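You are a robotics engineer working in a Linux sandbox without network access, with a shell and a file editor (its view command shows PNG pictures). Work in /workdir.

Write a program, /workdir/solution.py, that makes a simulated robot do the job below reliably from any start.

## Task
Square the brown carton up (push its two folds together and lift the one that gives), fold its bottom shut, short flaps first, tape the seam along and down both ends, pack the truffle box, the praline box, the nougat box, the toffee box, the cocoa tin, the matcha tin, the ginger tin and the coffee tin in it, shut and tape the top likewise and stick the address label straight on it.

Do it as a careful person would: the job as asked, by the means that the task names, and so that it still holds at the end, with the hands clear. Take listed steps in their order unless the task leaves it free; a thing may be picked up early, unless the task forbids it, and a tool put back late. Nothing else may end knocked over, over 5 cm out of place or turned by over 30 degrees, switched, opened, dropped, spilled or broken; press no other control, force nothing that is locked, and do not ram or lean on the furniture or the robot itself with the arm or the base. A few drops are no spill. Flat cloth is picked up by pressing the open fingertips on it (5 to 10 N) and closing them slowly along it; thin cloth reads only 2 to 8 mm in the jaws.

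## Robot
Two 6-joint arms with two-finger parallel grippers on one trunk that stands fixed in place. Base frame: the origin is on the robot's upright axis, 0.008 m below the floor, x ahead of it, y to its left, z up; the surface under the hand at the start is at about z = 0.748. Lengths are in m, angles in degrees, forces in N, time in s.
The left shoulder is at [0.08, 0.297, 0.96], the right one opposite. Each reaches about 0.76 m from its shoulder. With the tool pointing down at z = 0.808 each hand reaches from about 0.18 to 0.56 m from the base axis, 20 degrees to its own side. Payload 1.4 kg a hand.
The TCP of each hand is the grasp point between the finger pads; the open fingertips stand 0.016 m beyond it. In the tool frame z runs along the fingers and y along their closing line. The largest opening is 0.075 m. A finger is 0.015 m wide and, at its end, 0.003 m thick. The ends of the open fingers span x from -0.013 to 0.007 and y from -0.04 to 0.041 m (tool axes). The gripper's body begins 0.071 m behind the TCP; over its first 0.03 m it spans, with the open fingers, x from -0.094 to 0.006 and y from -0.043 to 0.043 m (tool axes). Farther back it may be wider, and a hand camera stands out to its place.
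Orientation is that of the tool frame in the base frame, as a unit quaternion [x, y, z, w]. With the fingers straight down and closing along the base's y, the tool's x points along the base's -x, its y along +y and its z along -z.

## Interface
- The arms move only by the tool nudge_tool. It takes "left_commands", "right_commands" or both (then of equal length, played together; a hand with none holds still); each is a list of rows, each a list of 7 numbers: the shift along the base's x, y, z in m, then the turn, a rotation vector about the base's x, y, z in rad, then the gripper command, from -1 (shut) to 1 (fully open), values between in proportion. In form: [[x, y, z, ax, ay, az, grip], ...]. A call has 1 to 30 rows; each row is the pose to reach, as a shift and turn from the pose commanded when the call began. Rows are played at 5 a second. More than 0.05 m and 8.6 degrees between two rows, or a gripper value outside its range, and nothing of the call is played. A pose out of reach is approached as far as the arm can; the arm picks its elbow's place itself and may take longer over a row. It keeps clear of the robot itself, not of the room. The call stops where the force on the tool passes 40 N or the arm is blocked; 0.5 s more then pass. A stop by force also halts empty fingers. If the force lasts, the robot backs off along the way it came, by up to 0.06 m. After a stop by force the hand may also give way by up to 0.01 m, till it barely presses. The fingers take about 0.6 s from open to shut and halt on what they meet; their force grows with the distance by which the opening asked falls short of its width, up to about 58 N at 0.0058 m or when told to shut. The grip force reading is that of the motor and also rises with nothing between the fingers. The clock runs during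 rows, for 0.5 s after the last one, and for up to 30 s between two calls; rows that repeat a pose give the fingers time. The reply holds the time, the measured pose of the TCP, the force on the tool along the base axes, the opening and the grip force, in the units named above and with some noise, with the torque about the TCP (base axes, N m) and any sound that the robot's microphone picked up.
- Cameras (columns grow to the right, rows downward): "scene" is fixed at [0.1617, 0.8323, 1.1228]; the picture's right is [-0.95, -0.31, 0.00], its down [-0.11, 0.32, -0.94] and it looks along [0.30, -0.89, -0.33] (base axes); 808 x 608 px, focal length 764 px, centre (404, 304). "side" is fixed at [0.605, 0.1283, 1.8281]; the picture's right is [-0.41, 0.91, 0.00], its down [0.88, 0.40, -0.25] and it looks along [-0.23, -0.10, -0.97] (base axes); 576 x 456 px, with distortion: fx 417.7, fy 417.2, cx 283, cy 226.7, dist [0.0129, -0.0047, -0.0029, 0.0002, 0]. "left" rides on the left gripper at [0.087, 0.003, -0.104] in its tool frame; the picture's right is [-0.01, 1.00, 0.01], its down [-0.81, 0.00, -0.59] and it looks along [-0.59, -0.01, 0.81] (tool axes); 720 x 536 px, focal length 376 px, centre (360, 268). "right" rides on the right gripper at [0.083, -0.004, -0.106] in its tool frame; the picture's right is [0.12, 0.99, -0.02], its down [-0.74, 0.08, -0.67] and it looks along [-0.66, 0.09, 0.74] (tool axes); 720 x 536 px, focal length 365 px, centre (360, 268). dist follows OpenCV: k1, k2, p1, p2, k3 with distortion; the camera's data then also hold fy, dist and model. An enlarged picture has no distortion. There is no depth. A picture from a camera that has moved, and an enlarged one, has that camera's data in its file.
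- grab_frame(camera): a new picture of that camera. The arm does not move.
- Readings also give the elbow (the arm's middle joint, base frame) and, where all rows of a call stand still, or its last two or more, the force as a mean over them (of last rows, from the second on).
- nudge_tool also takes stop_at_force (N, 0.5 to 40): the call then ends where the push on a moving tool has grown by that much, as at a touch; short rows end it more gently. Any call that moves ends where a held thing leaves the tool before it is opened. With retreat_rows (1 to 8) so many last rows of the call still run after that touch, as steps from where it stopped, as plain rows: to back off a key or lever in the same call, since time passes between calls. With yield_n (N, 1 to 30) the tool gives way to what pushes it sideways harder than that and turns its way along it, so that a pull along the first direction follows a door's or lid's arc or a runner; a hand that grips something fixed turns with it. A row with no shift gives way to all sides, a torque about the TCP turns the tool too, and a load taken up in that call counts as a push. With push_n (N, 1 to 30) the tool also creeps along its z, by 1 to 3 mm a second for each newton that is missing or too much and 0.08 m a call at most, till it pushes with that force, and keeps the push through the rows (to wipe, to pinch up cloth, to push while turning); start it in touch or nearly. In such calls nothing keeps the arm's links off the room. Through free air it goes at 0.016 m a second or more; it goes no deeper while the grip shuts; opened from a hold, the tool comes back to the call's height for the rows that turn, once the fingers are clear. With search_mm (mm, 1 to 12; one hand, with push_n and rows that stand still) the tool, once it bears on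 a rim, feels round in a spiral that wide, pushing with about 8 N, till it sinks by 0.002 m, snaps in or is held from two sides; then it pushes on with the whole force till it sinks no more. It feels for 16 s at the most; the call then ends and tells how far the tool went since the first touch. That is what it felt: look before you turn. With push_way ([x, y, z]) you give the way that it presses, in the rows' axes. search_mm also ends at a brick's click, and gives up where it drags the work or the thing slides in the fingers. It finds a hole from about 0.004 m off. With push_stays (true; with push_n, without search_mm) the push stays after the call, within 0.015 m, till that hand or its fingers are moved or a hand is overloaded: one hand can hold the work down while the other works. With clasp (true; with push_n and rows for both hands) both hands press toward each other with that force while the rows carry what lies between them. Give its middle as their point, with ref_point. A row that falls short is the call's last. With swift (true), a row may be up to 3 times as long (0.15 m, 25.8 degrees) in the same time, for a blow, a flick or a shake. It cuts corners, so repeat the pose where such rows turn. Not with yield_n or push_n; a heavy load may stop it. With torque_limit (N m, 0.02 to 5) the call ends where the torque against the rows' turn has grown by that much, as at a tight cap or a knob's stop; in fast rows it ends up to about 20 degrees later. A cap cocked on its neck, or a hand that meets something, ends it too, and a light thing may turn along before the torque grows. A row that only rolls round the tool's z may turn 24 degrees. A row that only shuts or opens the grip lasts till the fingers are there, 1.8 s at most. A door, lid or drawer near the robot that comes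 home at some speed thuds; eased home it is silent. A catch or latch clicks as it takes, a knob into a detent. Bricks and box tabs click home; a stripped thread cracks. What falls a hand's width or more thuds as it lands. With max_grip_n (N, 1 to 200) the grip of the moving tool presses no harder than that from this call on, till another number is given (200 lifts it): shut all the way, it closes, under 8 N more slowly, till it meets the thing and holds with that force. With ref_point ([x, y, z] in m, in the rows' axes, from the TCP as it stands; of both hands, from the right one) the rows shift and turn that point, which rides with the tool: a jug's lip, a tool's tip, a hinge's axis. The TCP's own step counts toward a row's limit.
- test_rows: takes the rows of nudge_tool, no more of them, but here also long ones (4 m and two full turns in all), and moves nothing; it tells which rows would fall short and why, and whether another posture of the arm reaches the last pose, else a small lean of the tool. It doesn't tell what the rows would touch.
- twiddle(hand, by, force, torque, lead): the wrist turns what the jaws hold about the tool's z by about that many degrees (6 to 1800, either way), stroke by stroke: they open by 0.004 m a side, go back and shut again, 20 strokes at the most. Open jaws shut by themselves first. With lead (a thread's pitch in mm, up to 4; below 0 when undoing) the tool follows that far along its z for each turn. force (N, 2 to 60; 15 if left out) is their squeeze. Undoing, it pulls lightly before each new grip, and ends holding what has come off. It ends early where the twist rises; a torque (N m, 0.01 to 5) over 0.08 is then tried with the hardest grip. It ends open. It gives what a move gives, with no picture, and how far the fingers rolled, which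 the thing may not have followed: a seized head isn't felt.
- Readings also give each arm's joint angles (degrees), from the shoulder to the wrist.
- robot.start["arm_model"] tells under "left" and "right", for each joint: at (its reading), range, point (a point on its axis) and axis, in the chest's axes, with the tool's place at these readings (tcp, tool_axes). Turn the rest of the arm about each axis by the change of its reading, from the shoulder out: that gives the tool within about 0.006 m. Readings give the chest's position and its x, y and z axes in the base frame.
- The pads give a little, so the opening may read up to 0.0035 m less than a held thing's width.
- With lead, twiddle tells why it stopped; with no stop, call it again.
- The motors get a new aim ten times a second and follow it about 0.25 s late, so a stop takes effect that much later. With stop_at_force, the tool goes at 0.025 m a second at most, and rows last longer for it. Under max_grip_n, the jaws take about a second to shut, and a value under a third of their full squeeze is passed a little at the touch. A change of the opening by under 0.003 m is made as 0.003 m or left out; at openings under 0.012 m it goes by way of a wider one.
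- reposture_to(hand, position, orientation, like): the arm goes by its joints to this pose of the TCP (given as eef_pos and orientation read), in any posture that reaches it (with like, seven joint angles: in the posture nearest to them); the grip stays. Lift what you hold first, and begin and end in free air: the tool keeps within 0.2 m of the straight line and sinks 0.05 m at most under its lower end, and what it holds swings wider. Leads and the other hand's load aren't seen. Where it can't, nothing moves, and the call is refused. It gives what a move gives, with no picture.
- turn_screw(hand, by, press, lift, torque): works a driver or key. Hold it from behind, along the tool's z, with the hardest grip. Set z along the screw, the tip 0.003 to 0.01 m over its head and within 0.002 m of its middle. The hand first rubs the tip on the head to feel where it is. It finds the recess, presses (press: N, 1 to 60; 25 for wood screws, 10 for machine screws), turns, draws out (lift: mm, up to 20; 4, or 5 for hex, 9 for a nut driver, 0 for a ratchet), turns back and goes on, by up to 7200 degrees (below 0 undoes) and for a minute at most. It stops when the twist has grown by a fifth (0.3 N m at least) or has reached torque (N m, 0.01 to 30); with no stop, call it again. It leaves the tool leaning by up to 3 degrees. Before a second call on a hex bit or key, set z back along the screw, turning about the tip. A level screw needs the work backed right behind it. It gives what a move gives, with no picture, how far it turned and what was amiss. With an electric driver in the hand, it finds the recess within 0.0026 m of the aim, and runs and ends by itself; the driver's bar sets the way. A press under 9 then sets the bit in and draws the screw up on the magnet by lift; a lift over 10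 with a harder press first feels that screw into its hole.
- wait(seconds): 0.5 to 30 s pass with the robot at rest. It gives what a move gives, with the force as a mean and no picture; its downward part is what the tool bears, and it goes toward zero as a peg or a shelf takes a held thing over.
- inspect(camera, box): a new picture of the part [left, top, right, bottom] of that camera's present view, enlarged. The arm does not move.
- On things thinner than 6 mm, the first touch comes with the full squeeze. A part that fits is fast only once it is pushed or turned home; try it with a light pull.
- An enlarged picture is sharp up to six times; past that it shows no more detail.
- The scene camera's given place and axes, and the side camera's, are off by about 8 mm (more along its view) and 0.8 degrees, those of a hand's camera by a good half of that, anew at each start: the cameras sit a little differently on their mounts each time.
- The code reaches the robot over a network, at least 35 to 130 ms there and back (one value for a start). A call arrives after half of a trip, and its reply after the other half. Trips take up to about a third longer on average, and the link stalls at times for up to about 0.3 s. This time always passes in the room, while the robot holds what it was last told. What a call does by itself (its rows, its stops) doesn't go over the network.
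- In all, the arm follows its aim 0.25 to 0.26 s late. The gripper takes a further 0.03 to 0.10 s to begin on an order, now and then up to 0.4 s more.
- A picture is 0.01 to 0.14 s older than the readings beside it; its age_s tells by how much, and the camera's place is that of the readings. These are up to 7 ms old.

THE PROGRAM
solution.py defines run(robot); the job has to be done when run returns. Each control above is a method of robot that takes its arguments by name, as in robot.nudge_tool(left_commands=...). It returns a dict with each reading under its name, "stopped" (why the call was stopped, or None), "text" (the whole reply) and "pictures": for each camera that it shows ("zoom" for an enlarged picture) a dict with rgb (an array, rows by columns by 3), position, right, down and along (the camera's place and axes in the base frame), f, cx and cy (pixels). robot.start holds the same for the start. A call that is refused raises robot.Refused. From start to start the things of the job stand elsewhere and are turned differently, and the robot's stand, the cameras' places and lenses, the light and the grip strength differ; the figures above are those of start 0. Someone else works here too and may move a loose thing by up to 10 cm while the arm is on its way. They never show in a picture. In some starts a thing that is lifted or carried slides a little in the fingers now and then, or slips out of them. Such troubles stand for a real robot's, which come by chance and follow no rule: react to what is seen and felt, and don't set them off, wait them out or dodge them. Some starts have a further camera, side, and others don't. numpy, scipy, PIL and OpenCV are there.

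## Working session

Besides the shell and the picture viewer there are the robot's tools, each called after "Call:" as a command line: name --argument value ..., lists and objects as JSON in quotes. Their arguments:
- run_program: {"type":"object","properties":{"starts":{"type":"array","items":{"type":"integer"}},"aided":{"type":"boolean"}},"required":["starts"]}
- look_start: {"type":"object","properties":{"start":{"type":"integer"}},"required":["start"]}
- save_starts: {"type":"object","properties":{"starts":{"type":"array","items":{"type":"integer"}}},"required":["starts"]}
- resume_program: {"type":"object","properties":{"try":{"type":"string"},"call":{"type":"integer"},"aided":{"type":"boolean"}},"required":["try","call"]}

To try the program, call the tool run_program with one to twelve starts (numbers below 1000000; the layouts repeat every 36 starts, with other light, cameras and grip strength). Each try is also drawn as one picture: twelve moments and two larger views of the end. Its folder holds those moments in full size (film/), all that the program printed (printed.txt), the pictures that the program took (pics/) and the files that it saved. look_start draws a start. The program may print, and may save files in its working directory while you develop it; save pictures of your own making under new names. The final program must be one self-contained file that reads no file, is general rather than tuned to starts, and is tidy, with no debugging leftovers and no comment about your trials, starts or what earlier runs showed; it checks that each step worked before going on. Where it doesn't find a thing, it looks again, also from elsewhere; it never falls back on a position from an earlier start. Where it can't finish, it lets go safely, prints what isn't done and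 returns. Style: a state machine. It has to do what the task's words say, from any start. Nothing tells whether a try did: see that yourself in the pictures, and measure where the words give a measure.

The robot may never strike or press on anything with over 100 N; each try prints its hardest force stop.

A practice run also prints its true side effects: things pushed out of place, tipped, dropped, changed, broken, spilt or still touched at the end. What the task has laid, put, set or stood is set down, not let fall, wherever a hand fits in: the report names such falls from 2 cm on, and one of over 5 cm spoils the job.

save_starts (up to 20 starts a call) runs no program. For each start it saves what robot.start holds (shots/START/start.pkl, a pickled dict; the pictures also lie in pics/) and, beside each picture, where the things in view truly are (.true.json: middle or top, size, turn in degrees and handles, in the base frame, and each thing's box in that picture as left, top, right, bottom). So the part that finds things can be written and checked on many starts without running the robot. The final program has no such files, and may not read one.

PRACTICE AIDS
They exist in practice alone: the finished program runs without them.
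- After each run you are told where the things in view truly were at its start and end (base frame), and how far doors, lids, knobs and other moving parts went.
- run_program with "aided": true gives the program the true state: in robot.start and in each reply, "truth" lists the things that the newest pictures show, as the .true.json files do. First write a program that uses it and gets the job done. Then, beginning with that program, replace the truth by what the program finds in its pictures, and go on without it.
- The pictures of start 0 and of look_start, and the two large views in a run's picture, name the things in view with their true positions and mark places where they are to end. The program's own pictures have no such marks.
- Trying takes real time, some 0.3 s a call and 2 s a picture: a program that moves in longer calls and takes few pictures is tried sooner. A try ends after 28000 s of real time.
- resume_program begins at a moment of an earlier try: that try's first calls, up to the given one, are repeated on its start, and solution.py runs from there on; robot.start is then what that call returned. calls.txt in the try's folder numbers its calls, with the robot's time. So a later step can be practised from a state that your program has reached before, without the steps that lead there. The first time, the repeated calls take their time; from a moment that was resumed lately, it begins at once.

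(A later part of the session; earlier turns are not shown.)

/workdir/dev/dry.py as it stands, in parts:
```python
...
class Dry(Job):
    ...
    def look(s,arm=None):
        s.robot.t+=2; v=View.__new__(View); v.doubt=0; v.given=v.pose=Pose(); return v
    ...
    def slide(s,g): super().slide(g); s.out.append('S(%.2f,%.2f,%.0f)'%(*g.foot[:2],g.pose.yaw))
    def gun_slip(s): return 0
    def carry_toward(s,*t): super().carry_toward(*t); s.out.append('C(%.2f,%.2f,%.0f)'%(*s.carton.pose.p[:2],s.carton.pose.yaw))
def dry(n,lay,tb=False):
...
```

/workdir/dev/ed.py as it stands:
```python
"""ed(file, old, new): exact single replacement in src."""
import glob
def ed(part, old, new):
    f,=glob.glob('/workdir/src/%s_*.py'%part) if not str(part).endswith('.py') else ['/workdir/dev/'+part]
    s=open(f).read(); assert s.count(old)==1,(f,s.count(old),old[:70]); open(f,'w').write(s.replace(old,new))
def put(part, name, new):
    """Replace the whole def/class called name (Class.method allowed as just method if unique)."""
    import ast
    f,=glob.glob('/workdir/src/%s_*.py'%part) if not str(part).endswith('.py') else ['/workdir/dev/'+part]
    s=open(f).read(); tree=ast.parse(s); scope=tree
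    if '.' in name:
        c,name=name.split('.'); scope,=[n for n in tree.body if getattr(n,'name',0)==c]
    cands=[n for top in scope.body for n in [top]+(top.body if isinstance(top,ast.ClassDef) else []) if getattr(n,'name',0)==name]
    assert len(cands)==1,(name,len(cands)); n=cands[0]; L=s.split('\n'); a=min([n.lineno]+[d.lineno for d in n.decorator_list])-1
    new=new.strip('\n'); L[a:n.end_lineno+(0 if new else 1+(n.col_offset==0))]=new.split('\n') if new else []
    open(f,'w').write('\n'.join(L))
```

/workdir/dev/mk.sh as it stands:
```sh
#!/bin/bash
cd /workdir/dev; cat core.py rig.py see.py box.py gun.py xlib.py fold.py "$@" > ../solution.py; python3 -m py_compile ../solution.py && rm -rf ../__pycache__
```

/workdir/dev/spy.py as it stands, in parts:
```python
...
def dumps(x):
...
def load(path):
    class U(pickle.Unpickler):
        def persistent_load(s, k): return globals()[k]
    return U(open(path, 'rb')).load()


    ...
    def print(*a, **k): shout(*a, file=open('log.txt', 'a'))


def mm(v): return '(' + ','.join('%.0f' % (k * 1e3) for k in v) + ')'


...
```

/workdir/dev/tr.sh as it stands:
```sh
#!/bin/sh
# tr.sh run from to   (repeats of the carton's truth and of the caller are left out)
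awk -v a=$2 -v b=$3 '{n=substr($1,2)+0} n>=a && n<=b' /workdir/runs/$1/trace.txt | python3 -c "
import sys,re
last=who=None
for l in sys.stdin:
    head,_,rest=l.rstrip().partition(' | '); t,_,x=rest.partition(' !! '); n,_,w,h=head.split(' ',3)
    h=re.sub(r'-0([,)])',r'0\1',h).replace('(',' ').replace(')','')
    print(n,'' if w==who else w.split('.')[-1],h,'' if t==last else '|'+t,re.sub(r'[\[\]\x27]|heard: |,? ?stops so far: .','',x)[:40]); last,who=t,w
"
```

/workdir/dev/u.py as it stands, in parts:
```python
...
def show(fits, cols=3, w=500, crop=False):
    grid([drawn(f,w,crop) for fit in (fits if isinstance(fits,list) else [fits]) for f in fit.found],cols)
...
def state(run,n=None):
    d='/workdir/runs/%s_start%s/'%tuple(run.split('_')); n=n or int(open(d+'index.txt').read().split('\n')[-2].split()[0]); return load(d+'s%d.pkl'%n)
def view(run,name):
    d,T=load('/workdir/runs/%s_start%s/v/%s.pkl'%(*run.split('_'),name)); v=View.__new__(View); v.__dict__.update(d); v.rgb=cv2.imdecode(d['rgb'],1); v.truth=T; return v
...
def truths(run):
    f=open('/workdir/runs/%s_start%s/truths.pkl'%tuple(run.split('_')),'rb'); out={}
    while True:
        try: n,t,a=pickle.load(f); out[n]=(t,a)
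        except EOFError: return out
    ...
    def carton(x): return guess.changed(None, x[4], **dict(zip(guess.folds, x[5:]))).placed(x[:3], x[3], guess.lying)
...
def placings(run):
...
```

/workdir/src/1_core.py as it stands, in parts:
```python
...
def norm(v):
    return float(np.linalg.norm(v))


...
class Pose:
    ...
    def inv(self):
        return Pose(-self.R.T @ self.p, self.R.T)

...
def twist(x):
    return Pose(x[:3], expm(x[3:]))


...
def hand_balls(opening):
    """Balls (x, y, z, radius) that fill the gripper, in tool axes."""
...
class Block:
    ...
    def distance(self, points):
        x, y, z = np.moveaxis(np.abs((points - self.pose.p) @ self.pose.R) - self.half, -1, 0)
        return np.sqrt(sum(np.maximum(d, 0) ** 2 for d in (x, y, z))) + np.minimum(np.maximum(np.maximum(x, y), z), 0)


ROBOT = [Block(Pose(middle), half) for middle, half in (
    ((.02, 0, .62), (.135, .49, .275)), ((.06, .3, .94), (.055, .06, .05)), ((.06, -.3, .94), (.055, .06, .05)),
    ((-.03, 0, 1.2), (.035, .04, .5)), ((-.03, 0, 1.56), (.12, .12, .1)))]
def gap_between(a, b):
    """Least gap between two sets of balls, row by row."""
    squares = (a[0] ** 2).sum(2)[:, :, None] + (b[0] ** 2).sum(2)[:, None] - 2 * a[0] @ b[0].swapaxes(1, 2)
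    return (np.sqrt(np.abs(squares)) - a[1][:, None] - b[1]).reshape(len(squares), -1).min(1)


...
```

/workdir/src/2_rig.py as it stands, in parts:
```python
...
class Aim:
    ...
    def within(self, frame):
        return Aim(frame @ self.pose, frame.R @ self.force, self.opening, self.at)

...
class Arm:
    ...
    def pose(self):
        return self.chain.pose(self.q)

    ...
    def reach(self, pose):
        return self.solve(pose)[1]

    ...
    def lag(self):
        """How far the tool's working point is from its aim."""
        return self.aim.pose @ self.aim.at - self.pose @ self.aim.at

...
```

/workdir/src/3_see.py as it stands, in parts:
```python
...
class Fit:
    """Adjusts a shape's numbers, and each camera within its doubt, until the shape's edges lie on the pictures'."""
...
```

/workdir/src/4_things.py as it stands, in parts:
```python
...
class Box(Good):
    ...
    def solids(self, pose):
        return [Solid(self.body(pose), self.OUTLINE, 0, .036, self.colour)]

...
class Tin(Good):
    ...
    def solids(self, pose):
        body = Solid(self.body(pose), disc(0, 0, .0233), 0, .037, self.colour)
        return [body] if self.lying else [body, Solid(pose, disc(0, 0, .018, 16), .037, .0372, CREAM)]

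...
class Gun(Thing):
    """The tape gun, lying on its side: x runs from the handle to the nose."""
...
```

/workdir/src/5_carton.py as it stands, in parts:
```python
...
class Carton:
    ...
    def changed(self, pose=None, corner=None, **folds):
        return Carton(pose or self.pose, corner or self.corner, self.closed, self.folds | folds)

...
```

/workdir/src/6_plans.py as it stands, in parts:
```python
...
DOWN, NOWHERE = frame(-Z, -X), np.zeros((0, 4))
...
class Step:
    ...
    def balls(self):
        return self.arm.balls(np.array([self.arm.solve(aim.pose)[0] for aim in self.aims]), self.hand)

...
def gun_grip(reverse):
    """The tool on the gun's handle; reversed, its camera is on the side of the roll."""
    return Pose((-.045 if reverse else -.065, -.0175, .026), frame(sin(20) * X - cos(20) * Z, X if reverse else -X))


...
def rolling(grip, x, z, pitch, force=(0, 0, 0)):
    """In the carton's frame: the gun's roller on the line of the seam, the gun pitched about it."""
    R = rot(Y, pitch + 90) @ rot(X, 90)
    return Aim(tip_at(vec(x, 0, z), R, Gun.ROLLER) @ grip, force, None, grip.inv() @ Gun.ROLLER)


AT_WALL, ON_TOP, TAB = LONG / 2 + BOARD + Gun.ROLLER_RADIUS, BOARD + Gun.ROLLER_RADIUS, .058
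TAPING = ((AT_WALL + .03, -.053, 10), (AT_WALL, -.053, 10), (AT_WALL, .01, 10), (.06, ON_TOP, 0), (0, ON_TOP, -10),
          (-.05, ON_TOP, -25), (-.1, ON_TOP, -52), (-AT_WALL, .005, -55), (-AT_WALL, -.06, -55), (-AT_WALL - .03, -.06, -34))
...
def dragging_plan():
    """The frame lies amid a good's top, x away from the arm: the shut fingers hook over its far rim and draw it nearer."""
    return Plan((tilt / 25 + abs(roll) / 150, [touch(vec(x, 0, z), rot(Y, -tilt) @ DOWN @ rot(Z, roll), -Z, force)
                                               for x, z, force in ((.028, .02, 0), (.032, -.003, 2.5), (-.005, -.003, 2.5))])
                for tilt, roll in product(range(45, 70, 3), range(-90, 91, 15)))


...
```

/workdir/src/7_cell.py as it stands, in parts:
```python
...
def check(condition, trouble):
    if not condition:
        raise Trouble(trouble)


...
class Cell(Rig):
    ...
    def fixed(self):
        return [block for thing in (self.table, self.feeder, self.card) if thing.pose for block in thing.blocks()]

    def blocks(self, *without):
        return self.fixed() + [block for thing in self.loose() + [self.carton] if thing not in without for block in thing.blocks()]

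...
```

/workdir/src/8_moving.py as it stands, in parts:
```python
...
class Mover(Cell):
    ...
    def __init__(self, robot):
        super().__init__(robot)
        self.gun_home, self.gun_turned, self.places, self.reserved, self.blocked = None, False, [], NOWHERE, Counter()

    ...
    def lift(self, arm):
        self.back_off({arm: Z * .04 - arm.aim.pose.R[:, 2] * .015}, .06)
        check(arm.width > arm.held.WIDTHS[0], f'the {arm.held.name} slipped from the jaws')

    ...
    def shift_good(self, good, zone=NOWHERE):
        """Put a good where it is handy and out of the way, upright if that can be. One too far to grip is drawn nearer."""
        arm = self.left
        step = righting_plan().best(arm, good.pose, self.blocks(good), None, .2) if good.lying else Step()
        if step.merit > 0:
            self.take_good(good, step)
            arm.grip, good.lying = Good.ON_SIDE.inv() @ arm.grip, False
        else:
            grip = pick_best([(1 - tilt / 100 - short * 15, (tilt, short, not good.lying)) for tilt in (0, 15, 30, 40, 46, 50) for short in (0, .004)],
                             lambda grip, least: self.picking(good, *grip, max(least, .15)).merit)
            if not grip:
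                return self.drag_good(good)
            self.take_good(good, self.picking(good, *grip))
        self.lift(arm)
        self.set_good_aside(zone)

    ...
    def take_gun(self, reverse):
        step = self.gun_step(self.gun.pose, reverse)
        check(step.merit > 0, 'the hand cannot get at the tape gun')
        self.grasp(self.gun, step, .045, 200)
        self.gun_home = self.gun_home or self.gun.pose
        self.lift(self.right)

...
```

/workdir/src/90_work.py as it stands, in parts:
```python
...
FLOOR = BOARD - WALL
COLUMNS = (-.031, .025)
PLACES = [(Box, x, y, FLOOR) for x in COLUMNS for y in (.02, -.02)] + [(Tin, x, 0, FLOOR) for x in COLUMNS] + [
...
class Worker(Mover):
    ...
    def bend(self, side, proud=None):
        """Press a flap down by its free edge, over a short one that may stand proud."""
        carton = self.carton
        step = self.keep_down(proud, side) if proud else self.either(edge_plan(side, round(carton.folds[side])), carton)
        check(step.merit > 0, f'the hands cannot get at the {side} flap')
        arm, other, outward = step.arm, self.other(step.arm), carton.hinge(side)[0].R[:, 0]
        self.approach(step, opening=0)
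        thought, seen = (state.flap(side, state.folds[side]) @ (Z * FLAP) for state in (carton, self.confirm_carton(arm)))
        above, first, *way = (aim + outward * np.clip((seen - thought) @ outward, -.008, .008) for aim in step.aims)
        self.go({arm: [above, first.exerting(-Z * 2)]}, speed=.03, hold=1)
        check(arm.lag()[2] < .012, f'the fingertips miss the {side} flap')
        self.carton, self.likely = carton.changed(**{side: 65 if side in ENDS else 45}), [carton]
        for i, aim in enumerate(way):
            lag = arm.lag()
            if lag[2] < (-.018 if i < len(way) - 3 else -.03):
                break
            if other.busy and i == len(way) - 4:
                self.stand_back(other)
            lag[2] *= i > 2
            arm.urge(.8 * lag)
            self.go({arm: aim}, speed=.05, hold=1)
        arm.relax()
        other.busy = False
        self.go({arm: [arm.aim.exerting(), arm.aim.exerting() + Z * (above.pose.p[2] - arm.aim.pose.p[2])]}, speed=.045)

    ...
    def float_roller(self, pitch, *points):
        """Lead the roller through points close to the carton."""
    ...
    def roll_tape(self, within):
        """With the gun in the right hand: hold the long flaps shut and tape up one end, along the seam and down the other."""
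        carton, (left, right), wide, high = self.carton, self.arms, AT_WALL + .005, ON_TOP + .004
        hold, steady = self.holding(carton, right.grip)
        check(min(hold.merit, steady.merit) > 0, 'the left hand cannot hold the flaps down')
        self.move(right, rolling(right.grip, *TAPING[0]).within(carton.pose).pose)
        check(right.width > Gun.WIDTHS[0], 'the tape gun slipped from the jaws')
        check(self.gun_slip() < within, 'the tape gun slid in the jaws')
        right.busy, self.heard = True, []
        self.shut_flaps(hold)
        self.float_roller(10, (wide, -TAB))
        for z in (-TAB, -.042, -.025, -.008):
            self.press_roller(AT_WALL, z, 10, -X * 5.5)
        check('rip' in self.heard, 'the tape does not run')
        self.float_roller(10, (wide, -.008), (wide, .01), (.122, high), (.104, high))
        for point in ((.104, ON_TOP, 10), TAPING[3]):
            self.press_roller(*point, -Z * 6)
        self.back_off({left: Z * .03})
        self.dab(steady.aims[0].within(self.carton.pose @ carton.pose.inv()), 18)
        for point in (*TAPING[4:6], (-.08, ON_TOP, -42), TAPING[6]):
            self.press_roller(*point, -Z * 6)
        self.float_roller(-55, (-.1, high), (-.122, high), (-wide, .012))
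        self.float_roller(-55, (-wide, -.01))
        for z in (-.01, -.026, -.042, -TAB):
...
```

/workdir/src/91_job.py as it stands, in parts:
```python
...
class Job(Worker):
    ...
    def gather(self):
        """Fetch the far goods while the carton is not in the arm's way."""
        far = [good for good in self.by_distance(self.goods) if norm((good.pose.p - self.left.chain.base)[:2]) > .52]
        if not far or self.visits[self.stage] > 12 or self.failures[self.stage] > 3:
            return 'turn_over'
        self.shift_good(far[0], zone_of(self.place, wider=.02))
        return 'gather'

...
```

Call:
resume_program --try "093_start51" --call 400 --aided true

```text
start 51: the program ran to its end; ended at 778 s after 86 calls; force stops 0; side effects: none; picture: runs/099_start51/film.png
truly, at the start (base frame, m): brown carton middle [0.489, 0.029, 0.735], turned -80.0 degrees; truffle box middle [0.711, 0.058, 0.752], turned 112.0 degrees; brown carton inside top [0.445, 0.021, 0.817], turned -80.0 degrees; praline box middle [0.6, 0.382, 0.752], turned 154.0 degrees; nougat box middle [0.51, 0.219, 0.752], turned -12.0 degrees; toffee box middle [0.386, 0.269, 0.752], turned -41.0 degrees; cocoa tin middle [0.695, 0.206, 0.752], turned -115.0 degrees; matcha tin middle [0.776, 0.2, 0.752], turned 170.0 degrees; ginger tin middle [0.42, 0.415, 0.752], turned -55.0 degrees; coffee tin middle [0.481, 0.341, 0.752], turned 147.0 degrees; address label middle [0.571, -0.49, 0.809], turned -83.0 degrees; brown carton front bottom flap middle [0.399, 0.013, 0.735], turned to 0.0 degrees (shut 90.0, open 0.0); brown carton left bottom flap middle [0.397, 0.048, 0.742], turned to 0.0 degrees (shut 90.0, open 0.0); brown carton back bottom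 flap middle [0.428, -0.144, 0.745], turned to 0.0 degrees (shut 90.0, open 0.0); brown carton right bottom flap middle [0.438, -0.178, 0.738], turned to -0.0 degrees (shut 90.0, open 0.0); brown carton left wall middle [0.483, 0.064, 0.742], turned to 2.0 degrees (shut 90.0, open 0.0)
truly, at the end (base frame, m): brown carton middle [0.412, -0.197, 0.865], turned -44.0 degrees; truffle box middle [0.443, 0.494, 0.752], turned 46.0 degrees; brown carton inside top [0.469, -0.138, 0.91], turned -44.0 degrees; praline box middle [0.578, 0.295, 0.752], turned 151.0 degrees; nougat box middle [0.343, 0.482, 0.752], turned -58.0 degrees; toffee box middle [0.386, 0.269, 0.752], turned -41.0 degrees; cocoa tin middle [0.343, 0.365, 0.752], turned -86.0 degrees; matcha tin middle [0.494, 0.426, 0.752], turned -134.0 degrees; ginger tin middle [0.42, 0.415, 0.752], turned -55.0 degrees; coffee tin middle [0.481, 0.341, 0.752], turned 147.0 degrees; address label middle [0.571, -0.49, 0.809], turned -83.0 degrees; brown carton front bottom flap middle [0.44, -0.168, 0.916], turned to 90.3 degrees (shut 90.0, open 0.0); brown carton right bottom flap middle [0.527, -0.192, 0.909], turned to 94.6 degrees (shut 90.0, open 0.0); brown carton left bottom flap middle [0.415, -0.088, 0.912], turned to 90.3 degrees (shut 90.0, open 0.0); brown carton back bottom flap middle [0.502, -0.113, 0.916], turned to 90.1 degrees (shut 90.0, open 0.0); brown carton right wall middle [0.555, -0.221, 0.865], turned to 87.6 degrees (shut 90.0, open 0.0)
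truly, parts that move: brown carton front bottom flap turns from 90 (shut) to 0 (open) degrees: 0 at the start, 0 to 90.3 on the way, 90.3 at the end; brown carton left bottom flap turns from 90 (shut) to 0 (open) degrees: 0 at the start, 0 to 90.3 on the way, 90.3 at the end; brown carton back bottom flap turns from 90 (shut) to 0 (open) degrees: 0 at the start, 0 to 90.1 on the way, 90.1 at the end; brown carton right bottom flap turns from 90 (shut) to 0 (open) degrees: -0 at the start, -0 to 94.6 on the way, 94.6 at the end; brown carton left wall turns from 90 (shut) to 0 (open) degrees: 2 at the start, 2 to 87.6 on the way, 87.6 at the end; brown carton right wall turns from 90 (shut) to 0 (open) degrees: 87.6 at the start, 87.6 to 87.6 on the way, 87.6 at the end; brown carton back wall turns from 90 (shut) to 0 (open) degrees: 92.4 at the start, 92.4 to 92.4 on the way, 92.4 at the end
done 3 {('gather', 3, 0): 3} 486
```

```bash
cd /workdir; cat runs/099_start51/log.txt | cut -c1-100 | head -20; grep "shift_good.drag_good\|grasp.jaws" runs/099_start51/trace.txt | cut -d'|' -f1 | tail -12
```

```text
resumed 093_start51 400.0
  #406 truffle box off (2,-7) -0
= gather -> gather #409 649s cpu0
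  #412 truffle box off (3,-8) -0
= gather -> gather #424 677s cpu1
  #428 matcha tin off (4,-5) 0
= gather -> gather #431 692s cpu1
  #434 matcha tin off (5,-5) 0
= gather -> gather #437 700s cpu1
  #441 matcha tin off (8,-8) 0
  !! 447 put_down.travel stopped in row 9 (left hand): the held thing left the tool; the commanded p
gather: an arm was stopped on its way: stopped in row 9 (left hand): the held thing left the tool; t
= gather -> draw_back #447 718s cpu2
= draw_back -> take_stock #451 727s cpu2
  #455 see 1.15 (476,-136,130) y-44 UP c88 f90/90/91/89 | T(475,-137,131) y-43 t90 c88 f95/90/90/90?
= take_stock -> gather #455 730s cpu2
  #465 matcha tin off (3,-5) 0
gather: the matcha tin was not where it had been
= gather -> draw_back #465 743s cpu3
= draw_back -> take_stock #468 750s cpu3
#407 646s shift_good.drag_good l(742,48,30) e(-3,1,-2) F(-8,3,3) w0 
#408 649s shift_good.drag_good l(711,57,63) e(1,-2,1) F(2,0,-0) w0 
#415 660s grasp.jaws l(708,62,14) e(0,1,-3) F(1,-1,-0) w48 
#429 689s shift_good.drag_good l(810,198,30) e(-1,-0,-2) F(-7,0,5) w0 
#430 692s shift_good.drag_good l(772,202,57) e(-2,-1,-6) F(2,-0,-0) w0 
#435 697s shift_good.drag_good l(793,199,29) e(-2,-0,-1) F(-5,0,4) w0 
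#436 700s shift_good.drag_good l(757,203,53) e(-1,-1,-8) F(2,-0,-1) w0 
#445 714s grasp.jaws l(756,204,13) e(0,0,-2) F(-0,-0,0) w46 
#477 764s grasp.jaws l(700,296,15) e(1,0,-1) F(-2,0,0) w46 
```

```bash
cd /workdir; dev/q <<'E'
from ed import *
ed(8,"for tilt in (0, 15, 30, 40, 46, 50) for short in (0, .004)]","for tilt in (0, 15, 30, 40, 46) for short in {0, .006 * (tilt < 40)}]")
ed(6,"(.032, -.003, 2.5), (-.005, -.003, 2.5)","(.032, -.003, 4), (-.005, -.003, 4)")
ed(91,"self.visits[self.stage] > 12 or self.failures[self.stage] > 3","self.visits[self.stage] > 18 or self.failures[self.stage] > 3")
E
grep -h "slip " runs/093_start{36,38,39,41,46,47,50,51}/log.txt | awk '{printf "%s ", $3}'; echo; grep -v "^=\|see" runs/093_start45/log.txt | sed -n '4,40p' | cut -c1-90; dev/tr.sh 093_start45 276 318 | cut -d'|' -f1 | awk 'NR<9 || NR>22'
```

```text
5.4 1.9 3.9 2.2 0.8 3.1 8.3 3.3 4.4 6.9 6.9 5.2 8.3 9.4 3.2 
  places ['(430,-130)-46', '(400,20)-120', '(475,-130)-44']
  !! 206 fold.crease None ['stopped in row 2 (right hand): the held thing left the tool; t
  !! 209 fold.crease None ['stopped in row 1 (right hand): the held thing left the tool; t
  !! 226 fold.crease None ['stopped in row 2 (right hand): the held thing left the tool; t
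  #283 tape gun off (-5,-0) -0
tape: the tape gun was not where it had been
  #298 tape gun off (-7,-0) -1
  #305 slip 11.9
tape: the right hand does not reach [ 0.618 -0.254  1.114]
  !! 325 put_down.travel None ['heard: snap']
  #342 tape gun off (-7,0) -1
  #349 slip 13.8
tape: the right hand does not reach [ 0.618 -0.252  1.108]
  !! 370 put_down.travel None ['heard: snap']
  #383 tape gun off (-7,0) -1
  #390 slip 15.2
tape: the right hand does not reach [ 0.613 -0.259  1.12 ]
  !! 411 put_down.travel None ['heard: snap']
  #434 tape gun off (-4,1) 0
tape: the tape gun was not where it had been
  #449 tape gun off (-6,0) -1
  #455 slip 11.5
  !! 490 cut_tape.press_roller None ['heard: snap']
  #507 bare 0 facing 0.40
gather: the cocoa tin was not where it had been
  #526 cocoa tin off (11,-6) 0
  #647 toffee box off (5,1) -0
  #675 truffle box off (10,-3) 0
  #706 matcha tin off (5,1) 0
  #731 cocoa tin off (4,-0) 0
  #755 coffee tin off (4,3) 0
  #769 coffee tin off (4,-2) 0
  #792 ginger tin off (2,-5) 0
  #806 ginger tin off (4,-2) 0
  !! 916 fold.crease None ['stopped in row 1 (right hand): the held thing left the tool; t
  #982 tape gun off (-7,1) -1
  #988 slip 18.9
#277 travel r 125,-632,125 e 1,0,-1 F 0,-1,1 w75 
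#281  r 291,-516,132 e 0,-2,0 F -2,0,3 w75  
#284 draw_back l 414,26,244 e 0,0,-1 F 5,-1,1 w75 r 291,-517,132 e 0,-1,0 F 0,0,0 w75  
#285  l 415,41,299 e -1,1,2 F -8,1,-3 w75  
#286  r 287,-499,212 e -2,-2,-2 F -1,0,-2 w75  
#287 travel l 386,56,306 e 0,2,1 F 2,-1,1 w75 r 328,-281,321 e 1,-1,-3 F 0,1,-3 w75  
#291  l 386,56,306 e 0,2,0 F 2,0,1 w75 r 327,-281,321 e 1,-1,-3 F 0,-1,0 w75  
#296 travel r 287,-762,74 e 2,0,2 F 1,0,0 w45  
#318 draw_back l 399,-97,201 e 4,-3,17 F 0,0,4 w70 r 625,-240,349 e 2,-2,0 F 2,0,-3 w22 
```

```bash
cd /workdir; dev/tr.sh 093_start45 296 317 | cut -d'|' -f1 | sed -n '2,22p'; dev/q <<'E'
from u import *
class U(pickle.Unpickler):
    def persistent_load(s,k): return globals()[k]
fits=[]
for run,idx in (('093_45',(0,4)),('093_50',(0,)),('093_39',(0,))):
    f=open('/workdir/runs/%s_start%s/slips.pkl'%tuple(run.split('_')),'rb'); S=[]
    while True:
        try: S.append(U(f).load())
        except EOFError: break
    for i in idx:
        n,hand,grip=S[i]; v=view(run,'%dr'%n); g=Gun('')
        fit=max((Fit(lambda x: g.solids(hand @ twist(x) @ grip.inv()), (0, 0, 0, 0, sag, 0), (.003, .001, .003, .01, .12, .01),[v], (40, 28, 18, 12, 8, 5, 4, 3)) for sag in (0, -.1, .1)), key=lambda fit: fit.share)
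        r=grip.inv()@Gun.ROLLER
        print(run,n,mm(fit.x[:3]),np.degrees(fit.x[3:]).round(1),'%.2f'%fit.share,'roller in gun frame',mm(grip.R@(twist(fit.x)@r-r))); fits.append(fit)
show(fits,4,450)
E
```

```text
#297 settle r 284,-762,70 e -1,0,-1 F 2,-9,0 w45  
#299 grasp r 280,-762,13 e -3,-1,1 F 0,5,2 w45  
#300 settle r 282,-761,12 e 0,0,0 F 0,0,0 w45  
#301 jaws r 282,-761,11 e 0,0,-2 F -1,2,0 w22  
#302 back_off r 280,-759,58 e 3,3,-8 F 0,0,-7 w22  
#304 travel r 640,-272,302 e 1,-2,-3 F 5,-3,-2 w22  
#306 travel l 395,-91,268 e -1,4,1 F -3,5,-3 w75  
#307 settle l 398,-96,267 e 2,-1,1 F -1,2,-1 w75  
#310 shut_flaps l 387,-89,177 e -3,1,-8 F 1,-1,13 w50 
#313 float_roller r 563,-219,121 e 0,-2,-2 F 10,-3,-2 w22 l 387,-89,177 e -3,1,-8 F 1,-1,13 w50 
#314 press_roller r 555,-213,123 e -3,1,0 F 6,-5,-5 w22 l 389,-90,178 e -2,0,-7 F -2,2,11 w50  
#315  r 555,-214,141 e -4,1,2 F 1,-2,-5 w22 l 389,-90,178 e -2,0,-7 F -3,2,11 w50   rip
#316  r 555,-214,156 e -4,0,0 F 0,-2,-6 w22 l 389,-90,178 e -2,0,-7 F -2,3,12 w50   rip
#317  r 555,-213,174 e -3,1,1 F -3,-1,-8 w22 l 389,-90,178 e -2,0,-7 F -3,2,12 w50   rip
093_45 305 (4,-0,-1) [-0.   2.9  0. ] 0.61 roller in gun frame (3,0,12)
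093_45 988 (5,-0,-1) [ 0.   4.9 -0. ] 0.56 roller in gun frame (3,1,19)
093_50 311 (-0,0,1) [-0.1  1.7  0.1] 0.64 roller in gun frame (-0,-1,4)
093_39 288 (2,0,1) [-0.1  1.2  0.2] 0.72 roller in gun frame (2,-1,3)
```

View /tmp/g.png

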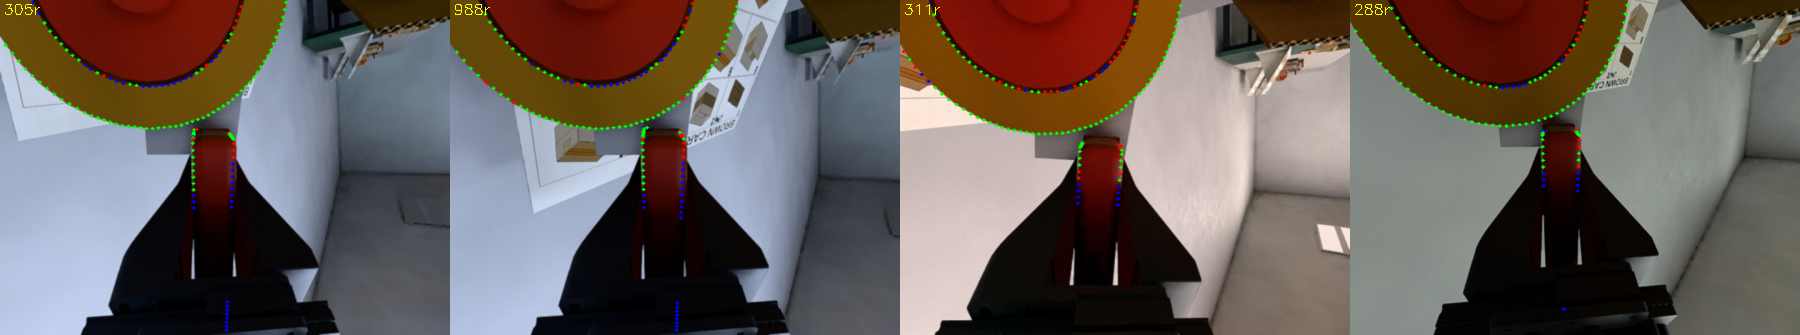

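```bash
cd /workdir; dev/q <<'E'
from u import *
job=state('093_45',294); c=job.carton; print(mm(c.foot),c.pose.yaw); g=gun_grip(True)
for k in ((AT_WALL+.03,-.053,10),(AT_WALL,.01,10),(AT_WALL+.005,-.008,10),(AT_WALL+.005,.01,10),(.122,ON_TOP+.004,10),(AT_WALL+.005,.01,5),(.122,ON_TOP+.004,5),(AT_WALL+.005,.01,3)):
    print(np.round(k,3),round(job.right.reach(rolling(g,*k).within(c.pose).pose),1),end=' | ')
E
```

```text
(452,-141,751) -39.71319736775422
[ 0.16  -0.053 10.   ] 21.2 | [ 0.13  0.01 10.  ] 11.0 | [ 0.135 -0.008 10.   ] 17.7 | [ 0.135  0.01  10.   ] 7.1 | [ 0.122  0.019 10.   ] 11.6 | [0.135 0.01  5.   ] 23.5 | [0.122 0.019 5.   ] 27.3 | [0.135 0.01  3.   ] 30.2 | 
```

```bash
cd /workdir; dev/q <<'E'
from ed import *
ed(90,"self.float_roller(10, (wide, -.008), (wide, .01)","self.float_roller(6, (wide, -.008), (wide, .01)")
ed(90,"((.104, ON_TOP, 10), TAPING[3])","((.104, ON_TOP, 6), TAPING[3])")
put(8,'Mover.gun_slip','''    def see_roller(self):
        """Where in the tool's frame the roller of the gripped gun is seen to be."""
        arm, view = self.right, self.look(self.right)
        hand = arm.pose
        fit = max((Fit(lambda x: self.gun.solids(hand @ twist(x) @ arm.grip.inv()), (0, 0, 0, 0, sag, 0), (.003, .001, .003, .01, .12, .01),
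                       [view], (40, 28, 18, 12, 8, 5, 4, 3)) for sag in (0, -.1, .1)), key=lambda fit: fit.share)
        return twist(fit.x) @ arm.grip.inv() @ Gun.ROLLER
''')
ed(8,"""        self.gun_home = self.gun_home or self.gun.pose
        self.lift(self.right)""","""        self.gun_home, self.roller = self.gun_home or self.gun.pose, self.see_roller() if reverse else None
        self.lift(self.right)""")
ed(8,"        self.gun_home, self.gun_turned, self.places, self.reserved, self.blocked = None, False, [], NOWHERE, Counter()",
"""        self.gun_home, self.gun_turned, self.roller = None, False, None
        self.places, self.reserved, self.blocked = [], NOWHERE, Counter()""")
ed(90,"check(self.gun_slip() < within,","check(norm(self.see_roller() - self.roller) < within,")
ed('spy.py',"""    def gun_slip(s):
        r = super().gun_slip(); open('slips.pkl', 'ab').write(dumps((s.n, s.right.pose, s.right.grip))); print('  #%d slip %.1f' % (s.n, r * 1e3)); return r""",
"""    def see_roller(s):
        r = super().see_roller(); print('  #%d slip' % s.n, mm(s.right.grip @ r - Gun.ROLLER)); return r""")
ed('dry.py',"def gun_slip(s): return 0","def see_roller(s): return Z")
from u import *
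for n in (39,41,45,46,47,50,36): placings('093_%d'%n)
E
sed -n '/^def placings/,/^def tape_checks/p' dev/u.py; cat dev/lg.sh
```

```text
093_39 -31:tip-27 cart+5 grip-2 =-23 | -31:tip-28 cart+5 grip-2 =-22 | +25:tip30 cart+5 grip+3 =27 | +25:tip30 cart+5 grip+2 =26 | -31:tip-27 cart+5 grip-7 =-26 | +25:tip31 cart+3 grip+6 =26
093_41 -31:tip-27 cart+5 grip-1 =-22 | -31:tip-27 cart+5 grip+1 =-20 | +25:tip29 cart+5 grip+2 =27 | +25:tip29 cart+5 grip+4 =28 | -31:tip-27 cart+5 grip-4 =-24 | +25:tip30 cart+5 grip+3 =25
093_45 -31:tip-27 cart-3 grip-0 =-27 | -31:tip-28 cart-3 grip-1 =-29 | +25:tip30 cart-3 grip+8 =21 | +25:tip29 cart-3 grip+6 =20 | -31:tip-27 cart-3 grip-4 =-32 | +25:tip30 cart-3 grip+8 =21
093_46 -31:tip-26 cart-1 grip-8 =-33 | -31:tip-28 cart-1 grip-6 =-32 | +25:tip29 cart-1 grip+3 =19 | +25:tip30 cart-1 grip+0 =18 | -31:tip-27 cart-1 grip-7 =-30 | +25:tip30 cart-0 grip+2 =18
093_47 -31:tip-27 cart+5 grip-2 =-23 | -31:tip-28 cart+5 grip-2 =-23 | +25:tip30 cart+5 grip+6 =26 | +25:tip30 cart+5 grip+2 =24 | -31:tip-27 cart+5 grip-3 =-24 | +25:tip29 cart+5 grip+5 =26
093_50 -31:tip-27 cart-0 grip-9 =-34 | -31:tip-27 cart-0 grip-7 =-31 | +25:tip30 cart-0 grip+2 =19 | +25:tip30 cart-0 grip+3 =19 | -31:tip-28 cart+0 grip-7 =-32 | +25:tip30 cart-0 grip+6 =21
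093_36 -31:tip-28 cart+0 grip-3 =-28 | -31:tip-27 cart+0 grip-3 =-28 | +25:tip30 cart+0 grip+4 =21 | +25:tip30 cart+0 grip+4 =22 | -31:tip-27 cart+0 grip-4 =-28 | +25:tip30 cart+0 grip+5 =23
def placings(run):
    import re
    d='/workdir/runs/%s_start%s/'%tuple(run.split('_')); T=truths(run); L=open(d+'trace.txt').read().split('\n'); S=[int(l.split()[0]) for l in open(d+'index.txt')]; out=[]
    for i,l in enumerate(L):
        if 'stow.release' in l:
            n=int(l.split()[0][1:]); j=state(run,min(k for k in S if k>n)); j0=state(run,max(k for k in S if k<n)); k=sum(g.packed for g in j0.goods)
            g=next((a for a,b in zip(j.goods,j0.goods) if a.packed and not b.packed),None)
            if not g: continue
            j.truth=T[n-2][0]; m,yaw,*_=j.true_carton(); C=flat((*m[:2],j.table.z),yaw).inv(); tip=j.left.chain.pose(T[n-2][1][0][0])@TIP; c=lambda t:j.G@vec(*t[g.name]['centre'])
            out.append('%+.0f:tip%.0f cart%+.0f grip%+.0f =%.0f'%tuple(1e3*vec(PLACES[k][1],(j.carton.pose.inv()@tip)[0],(C@j.carton.pose.p)[0],(C@c(j.truth)-C@tip)[0],(C@c(T[n+1][0]))[0])))
    print(run,' | '.join(out[:6]))
def tape_checks(pat):
#!/bin/sh
# lg.sh run [starts]: anomalies in the logs
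r=$1; shift
for d in $(if [ $# -gt 0 ]; then for s in $@; do echo /workdir/runs/${r}_start$s; done; else ls -d /workdir/runs/${r}_start*; fi); do echo "--- ${d##*/}"; python3 - $d/log.txt <<'PY'
import sys,re
L=open(sys.argv[1]).read().split('\n')
for i,l in enumerate(L):
    if not l or l.startswith(('=','gauge','  places','Not done')) or re.search(r"None \[('heard: (snap|rip)',? ?)+\]",l): continue
    if 'crease' in l and 'held thing left' in l: continue
    m=re.search(r' off \((-?\d+),(-?\d+)\) (-?\d+)',l)
    if m and max(abs(int(k)) for k in m.groups())<8: continue
    m=re.search(r'see (\S+) \((-?\d+),(-?\d+),\d+\) y(-?\d+) .. c(\d+).*T\((-?\d+),(-?\d+),\d+\) y(-?\d+) t-?\d+ c(\d+)',l)
    if m:
        s,x,y,a,c,X,Y,A,C=map(float,m.groups())
        if s>1.1 and (l.endswith('?') or max(abs(x-X),abs(y-Y))<7 and abs(a-A)<3 and abs(c-C)<5): continue
    n='' if l[0]==' ' else next((re.search(r'#\d+',k).group()+' ' for k in L[i:] if k.startswith('=')),'')
    print(n+l.strip().replace('; the commanded pose is now the measured one','')[:170])
PY
done
```

```bash
cd /workdir; dev/q <<'E'
from ed import *
ed(90,"COLUMNS = (-.031, .025)","COLUMNS = (-.03, .027)")
ed(90,"""            if lag[2] < (-.018 if i < len(way) - 3 else -.03):
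                break""","""            if not (-.018 if i < len(way) - 3 else -.03) < lag[2] < .026:
                self.carton, self.likely = carton.changed(**{side: 33}), [carton, self.carton]
                break""")
E
grep -i "lean" runs/093_start38/*.txt | head -3 | cut -c1-400; dev/tr.sh 093_start38 642 656 | cut -d'|' -f1;  dev/q <<'E'
from u import *
T=truths('093_38'); S=[int(l.split()[0]) for l in open('/workdir/runs/093_start38/index.txt')]; job=state('093_38',max(k for k in S if k<650)); a=job.left
print(mm(job.carton.foot),job.carton.pose.yaw)
for n in range(646,656):
    if n in T:
        q=T[n][1][0][0]; c,r=a.chain.balls(q,NOWHERE)
        print(n,np.degrees(q).round(),[round((b.distance(c[0])-r)[2:].min()*1e3) for b in ROBOT+job.fixed()],round(min((b.distance(c[0])-r).min() for b in job.carton.blocks())*1e3), round(gap_between((c,r),job.right.chain.balls(T[n][1][1][0],hand_balls(.07)))[0]*1e3))
E
```

```text
runs/093_start38/log.txt:  !! 650 stow.release None ['the left forearm leant on something, up to 4 N']
runs/093_start38/trace.txt:#650 1113s stow.release l(425,62,32) e(2,-3,2) F(1,-1,0) w54 | T(425,30,53) y-120 t90 c88 f-1/1/1/1? !!  ['the left forearm leant on something, up to 4 N']
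#644 thread l 440,55,223 e 0,-1,-1 F -6,4,-4 w45 
#645  l 436,57,177 e 1,-2,2 F 0,0,1 w45  
#646  l 431,59,127 e -1,-2,2 F 0,1,0 w45  
#647  l 427,63,75 e 0,0,-1 F -2,0,0 w45  
#648  l 426,63,49 e 0,-1,1 F 0,0,1 w45  
#649 stow l 425,63,44 e 1,-3,14 F -5,3,6 w45  
#650 release l 425,62,32 e 2,-3,2 F 1,-1,0 w54   the left forearm leant on something, up
#651 thread l 421,66,55 e -3,0,-6 F -3,2,0 w54  
#652 jaws l 426,65,59 e 2,0,-1 F -2,1,0 w29  
#653 thread l 459,44,59 e 2,-2,-2 F 2,-1,0 w0 
#654  l 457,46,31 e 1,-1,0 F 0,0,0 w0  
#655 shove l 424,66,32 e 14,-7,2 F 2,-1,0 w0  
#656  l 433,60,33 e -1,0,2 F 4,-3,-1 w0  
(426,32,731) -119.91536216539019
646 [ 33.  37.  78.  62. 101.  93.] [122, 33, 416, 203, 275, 276, 447, 391] 100 422
647 [ 32.  44.  79.  58. 101.  93.] [112, 29, 406, 204, 300, 221, 420, 355] 45 424
648 [ 32.  47.  79.  56. 101.  93.] [107, 27, 401, 204, 313, 193, 407, 338] 19 422
649 [ 32.  49.  78.  57. 100.  92.] [104, 26, 402, 205, 319, 187, 404, 333] 12 423
650 [ 32.  50.  79.  55. 100.  92.] [102, 25, 401, 205, 324, 174, 400, 326] 3 423
651 [ 32.  48.  77.  60. 100.  92.] [106, 27, 404, 205, 316, 196, 408, 339] 21 423
652 [ 32.  48.  76.  60. 101.  92.] [106, 27, 406, 205, 316, 201, 410, 339] 24 424
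653 [ 32.  49.  73.  54. 101.  92.] [103, 26, 406, 205, 321, 208, 407, 329] 25 424
654 [ 32.  51.  77.  49. 101.  92.] [100, 25, 402, 206, 328, 180, 399, 318] 0 425
655 [ 32.  50.  79.  55. 101.  92.] [103, 26, 402, 205, 323, 175, 402, 328] 4 424
```

```bash
cd /workdir && wc -l src/* && cat src/mk.sh && cat dev/dr.sh && cat dev/lg.sh
```

```text
   314 src/1_core.py
   281 src/2_rig.py
   297 src/3_see.py
   189 src/4_things.py
    85 src/5_carton.py
   351 src/6_plans.py
   228 src/7_cell.py
   342 src/8_moving.py
   477 src/90_work.py
   284 src/91_job.py
     6 src/mk.sh
  2854 total
#!/bin/sh
# mk.sh            -> clean final program
# mk.sh 'python'   -> with the development layer and these extra lines
cd /workdir; cat src/[0-9]*.py > solution.py
if [ $# -gt 0 ]; then cat dev/spy.py >> solution.py; printf '%s\n' "$@" >> solution.py; fi
python3 -m py_compile solution.py
#!/bin/bash
cd /workdir/dev; a=(); b=(); i=0; for n in ${@:-1 2 4 7 9 10 11 13 14 15 16 17}; do if ((i++%2)); then a+=($n); else b+=($n); fi; done
: > /tmp/d1.txt; ([ ${#a[@]} -gt 0 ] && timeout 550 python3 dry.py ${a[@]} > /tmp/d1.txt 2>&1 &  timeout 550 python3 dry.py ${b[@]} > /tmp/d2.txt 2>&1; wait); cat /tmp/d1.txt /tmp/d2.txt | sed -E 's/ [a-z_]*:(1.0|0.[6-9])(\/[0-9]s)?//g; s/0\././g' | cut -c1-420
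#!/bin/sh
# lg.sh run [starts]: anomalies in the logs
r=$1; shift
for d in $(if [ $# -gt 0 ]; then for s in $@; do echo /workdir/runs/${r}_start$s; done; else ls -d /workdir/runs/${r}_start*; fi); do echo "--- ${d##*/}"; python3 - $d/log.txt <<'PY'
import sys,re
L=open(sys.argv[1]).read().split('\n')
for i,l in enumerate(L):
    if not l or l.startswith(('=','gauge','  places','Not done')) or re.search(r"None \[('heard: (snap|rip)',? ?)+\]",l): continue
    if 'crease' in l and 'held thing left' in l: continue
    m=re.search(r' off \((-?\d+),(-?\d+)\) (-?\d+)',l)
    if m and max(abs(int(k)) for k in m.groups())<8: continue
    m=re.search(r'see (\S+) \((-?\d+),(-?\d+),\d+\) y(-?\d+) .. c(\d+).*T\((-?\d+),(-?\d+),\d+\) y(-?\d+) t-?\d+ c(\d+)',l)
    if m:
        s,x,y,a,c,X,Y,A,C=map(float,m.groups())
        if s>1.1 and (l.endswith('?') or max(abs(x-X),abs(y-Y))<7 and abs(a-A)<3 and abs(c-C)<5): continue
    n='' if l[0]==' ' else next((re.search(r'#\d+',k).group()+' ' for k in L[i:] if k.startswith('=')),'')
    print(n+l.strip().replace('; the commanded pose is now the measured one','')[:170])
PY
done
```

```bash
cd /workdir && src/mk.sh && timeout 570 dev/dr.sh 0 1 2 3 4 5 6 7 8 9 10 11 12 13 14 15 16 17 2>&1 | tail -40
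```

```text
1 ok cpu 25 sim 1596 g GUN1(.37,-.67,28) C(.45,-.13,-46) g g g D g gather:.1 S(.46,-.13,-76) C(.43,.05,-120) pack:.3 C(.48,-.13,-44)
3 ok cpu 36 sim 1581 g g GUN1(.53,-.54,36) C(.43,-.13,-46) g S(.43,-.13,-76) C(.36,.04,-116) pack:.3 C(.48,-.13,-44) S(.52,.02,-74) S(.52,.02,-89) label:.5/18s
5 ok cpu 23 sim 1588 g g GUN1(.56,-.51,36) S(.46,.02,-80) C(.41,.01,-80) C(.43,-.13,-46) stand:.5 g g g S(.43,-.13,-76) C(.42,.05,-120) set_up:.3 pack:.3 C(.48,-.13,-44) S(.40,-.10,-59) label:.5
7 ok cpu 24 sim 1607 g g g GUN1(.34,-.71,20) S(.46,-.04,-94) C(.41,-.04,-94) C(.43,-.13,-46) stand:.5 g g S(.43,-.13,-76) C(.42,.05,-120) set_up:.3 pack:.3/3s C(.48,-.13,-44)
9 ok cpu 28 sim 1606 g g g N D GUN1(.32,-.70,20) C(.43,-.13,-46) S(.43,-.13,-76) C(.40,.02,-120) set_up:.5 g pack:.3 C(.48,-.13,-44) S(.40,-.04,-104) label:.5/3s
11 ok cpu 20 sim 1592 g g GUN1(.50,-.45,44) square:.4 C(.45,-.13,-46) g g g g gather:.4 S(.46,-.13,-76) C(.43,.05,-120) pack:.3 C(.48,-.13,-44)
13 ok cpu 20 sim 1601 g g GUN1(.43,-.65,20) prepare:.5/4s C(.48,-.15,-46) g g g g D g gather:.0 S(.49,-.16,-76) C(.46,.05,-120) pack:.3 C(.48,-.13,-44)
15 ok cpu 19 sim 1572 g GUN1(.44,-.65,20) square:.4 C(.48,-.15,-46) stand:.5 g g g D g g D g D g gather:.0 S(.49,-.16,-76) C(.46,.05,-120) pack:.3 C(.48,-.13,-44)
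17 ok cpu 25 sim 1666 g g g g GUN1(.42,-.53,36) square:.3 S(.55,.17,-93) C(.50,.17,-93) C(.43,-.13,-46) stand:.4 g S(.43,-.13,-76) C(.42,.05,-120) set_up:.4 pack:.3 C(.48,-.13,-44) S(.52,-.10,-44) label:.5 S(.46,-.04,-44) return_gun:.5
0 ok cpu 37 sim 1566 g g N D GUN1(.55,-.55,-92)/14s S(.43,-.01,-89) C(.38,-.01,-89) C(.43,-.13,-46) stand:.5 g S(.43,-.13,-76) C(.42,.05,-120) set_up:.3 pack:.3 C(.43,-.15,-53)
2 ok cpu 27 sim 1749 g g g g GUN1(.29,-.58,20) square:.3 S(.52,.05,-83) C(.47,.04,-83) C(.45,-.13,-46) stand:.4 g g g g D g D g gather:.0 S(.46,-.13,-76) C(.43,.03,-120) pack:.3 C(.48,-.13,-44) S(.46,-.10,-59) S(.46,-.07,-59)
4 ok cpu 29 sim 1614 g g g g GUN1(.25,-.60,4) S(.43,.08,-69) C(.38,.06,-69) C(.43,-.13,-46) stand:.4 g S(.43,-.13,-76) C(.42,.05,-120) set_up:.3 pack:.3 C(.48,-.13,-44) S(.43,-.10,-44)
6 ok cpu 21 sim 1559 g GUN1(.47,-.62,28) C(.43,-.13,-46) g g g S(.43,-.13,-76) C(.42,.05,-120) set_up:.3 pack:.3 C(.48,-.13,-44)
8 ok cpu 26 sim 1638 g g g GUN1(.49,-.61,28) S(.46,-.01,-88) C(.41,-.01,-88) C(.43,-.13,-46) stand:.5 S(.43,-.13,-76) C(.42,.05,-120) set_up:.3 pack:.3 C(.48,-.13,-44) S(.46,-.10,-44)
10 ok cpu 23 sim 1641 g g g g GUN1(.44,-.65,20) prepare:.5/4s square:.1 C(.43,-.13,-46) g g S(.43,-.13,-76) C(.42,.05,-120) set_up:.3 pack:.3 C(.48,-.13,-44) S(.49,-.10,-44)
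12 ok cpu 22 sim 1594 g g GUN1(.47,-.62,20) S(.46,-.01,-83) C(.41,-.02,-83) C(.43,-.13,-46) stand:.5 S(.43,-.13,-76) C(.42,.05,-120) set_up:.3 pack:.3 C(.48,-.13,-44) S(.46,-.10,-44)
14 ok cpu 26 sim 1650 g g g g GUN1(.50,-.59,-108) g S(.46,-.04,-95) C(.41,-.04,-95) C(.43,-.13,-46) stand:.5 g S(.43,-.13,-76) C(.36,.04,-116) pack:.3 C(.48,-.13,-44) S(.46,-.16,-89)
16 ok cpu 20 sim 1643 g g GUN1(.44,-.59,28) square:.3 C(.43,-.13,-46) g g S(.43,-.13,-76) C(.40,.04,-96) C(.42,.05,-120) pack:.3 C(.48,-.13,-44) S(.46,-.04,-44) return_gun:.5
```

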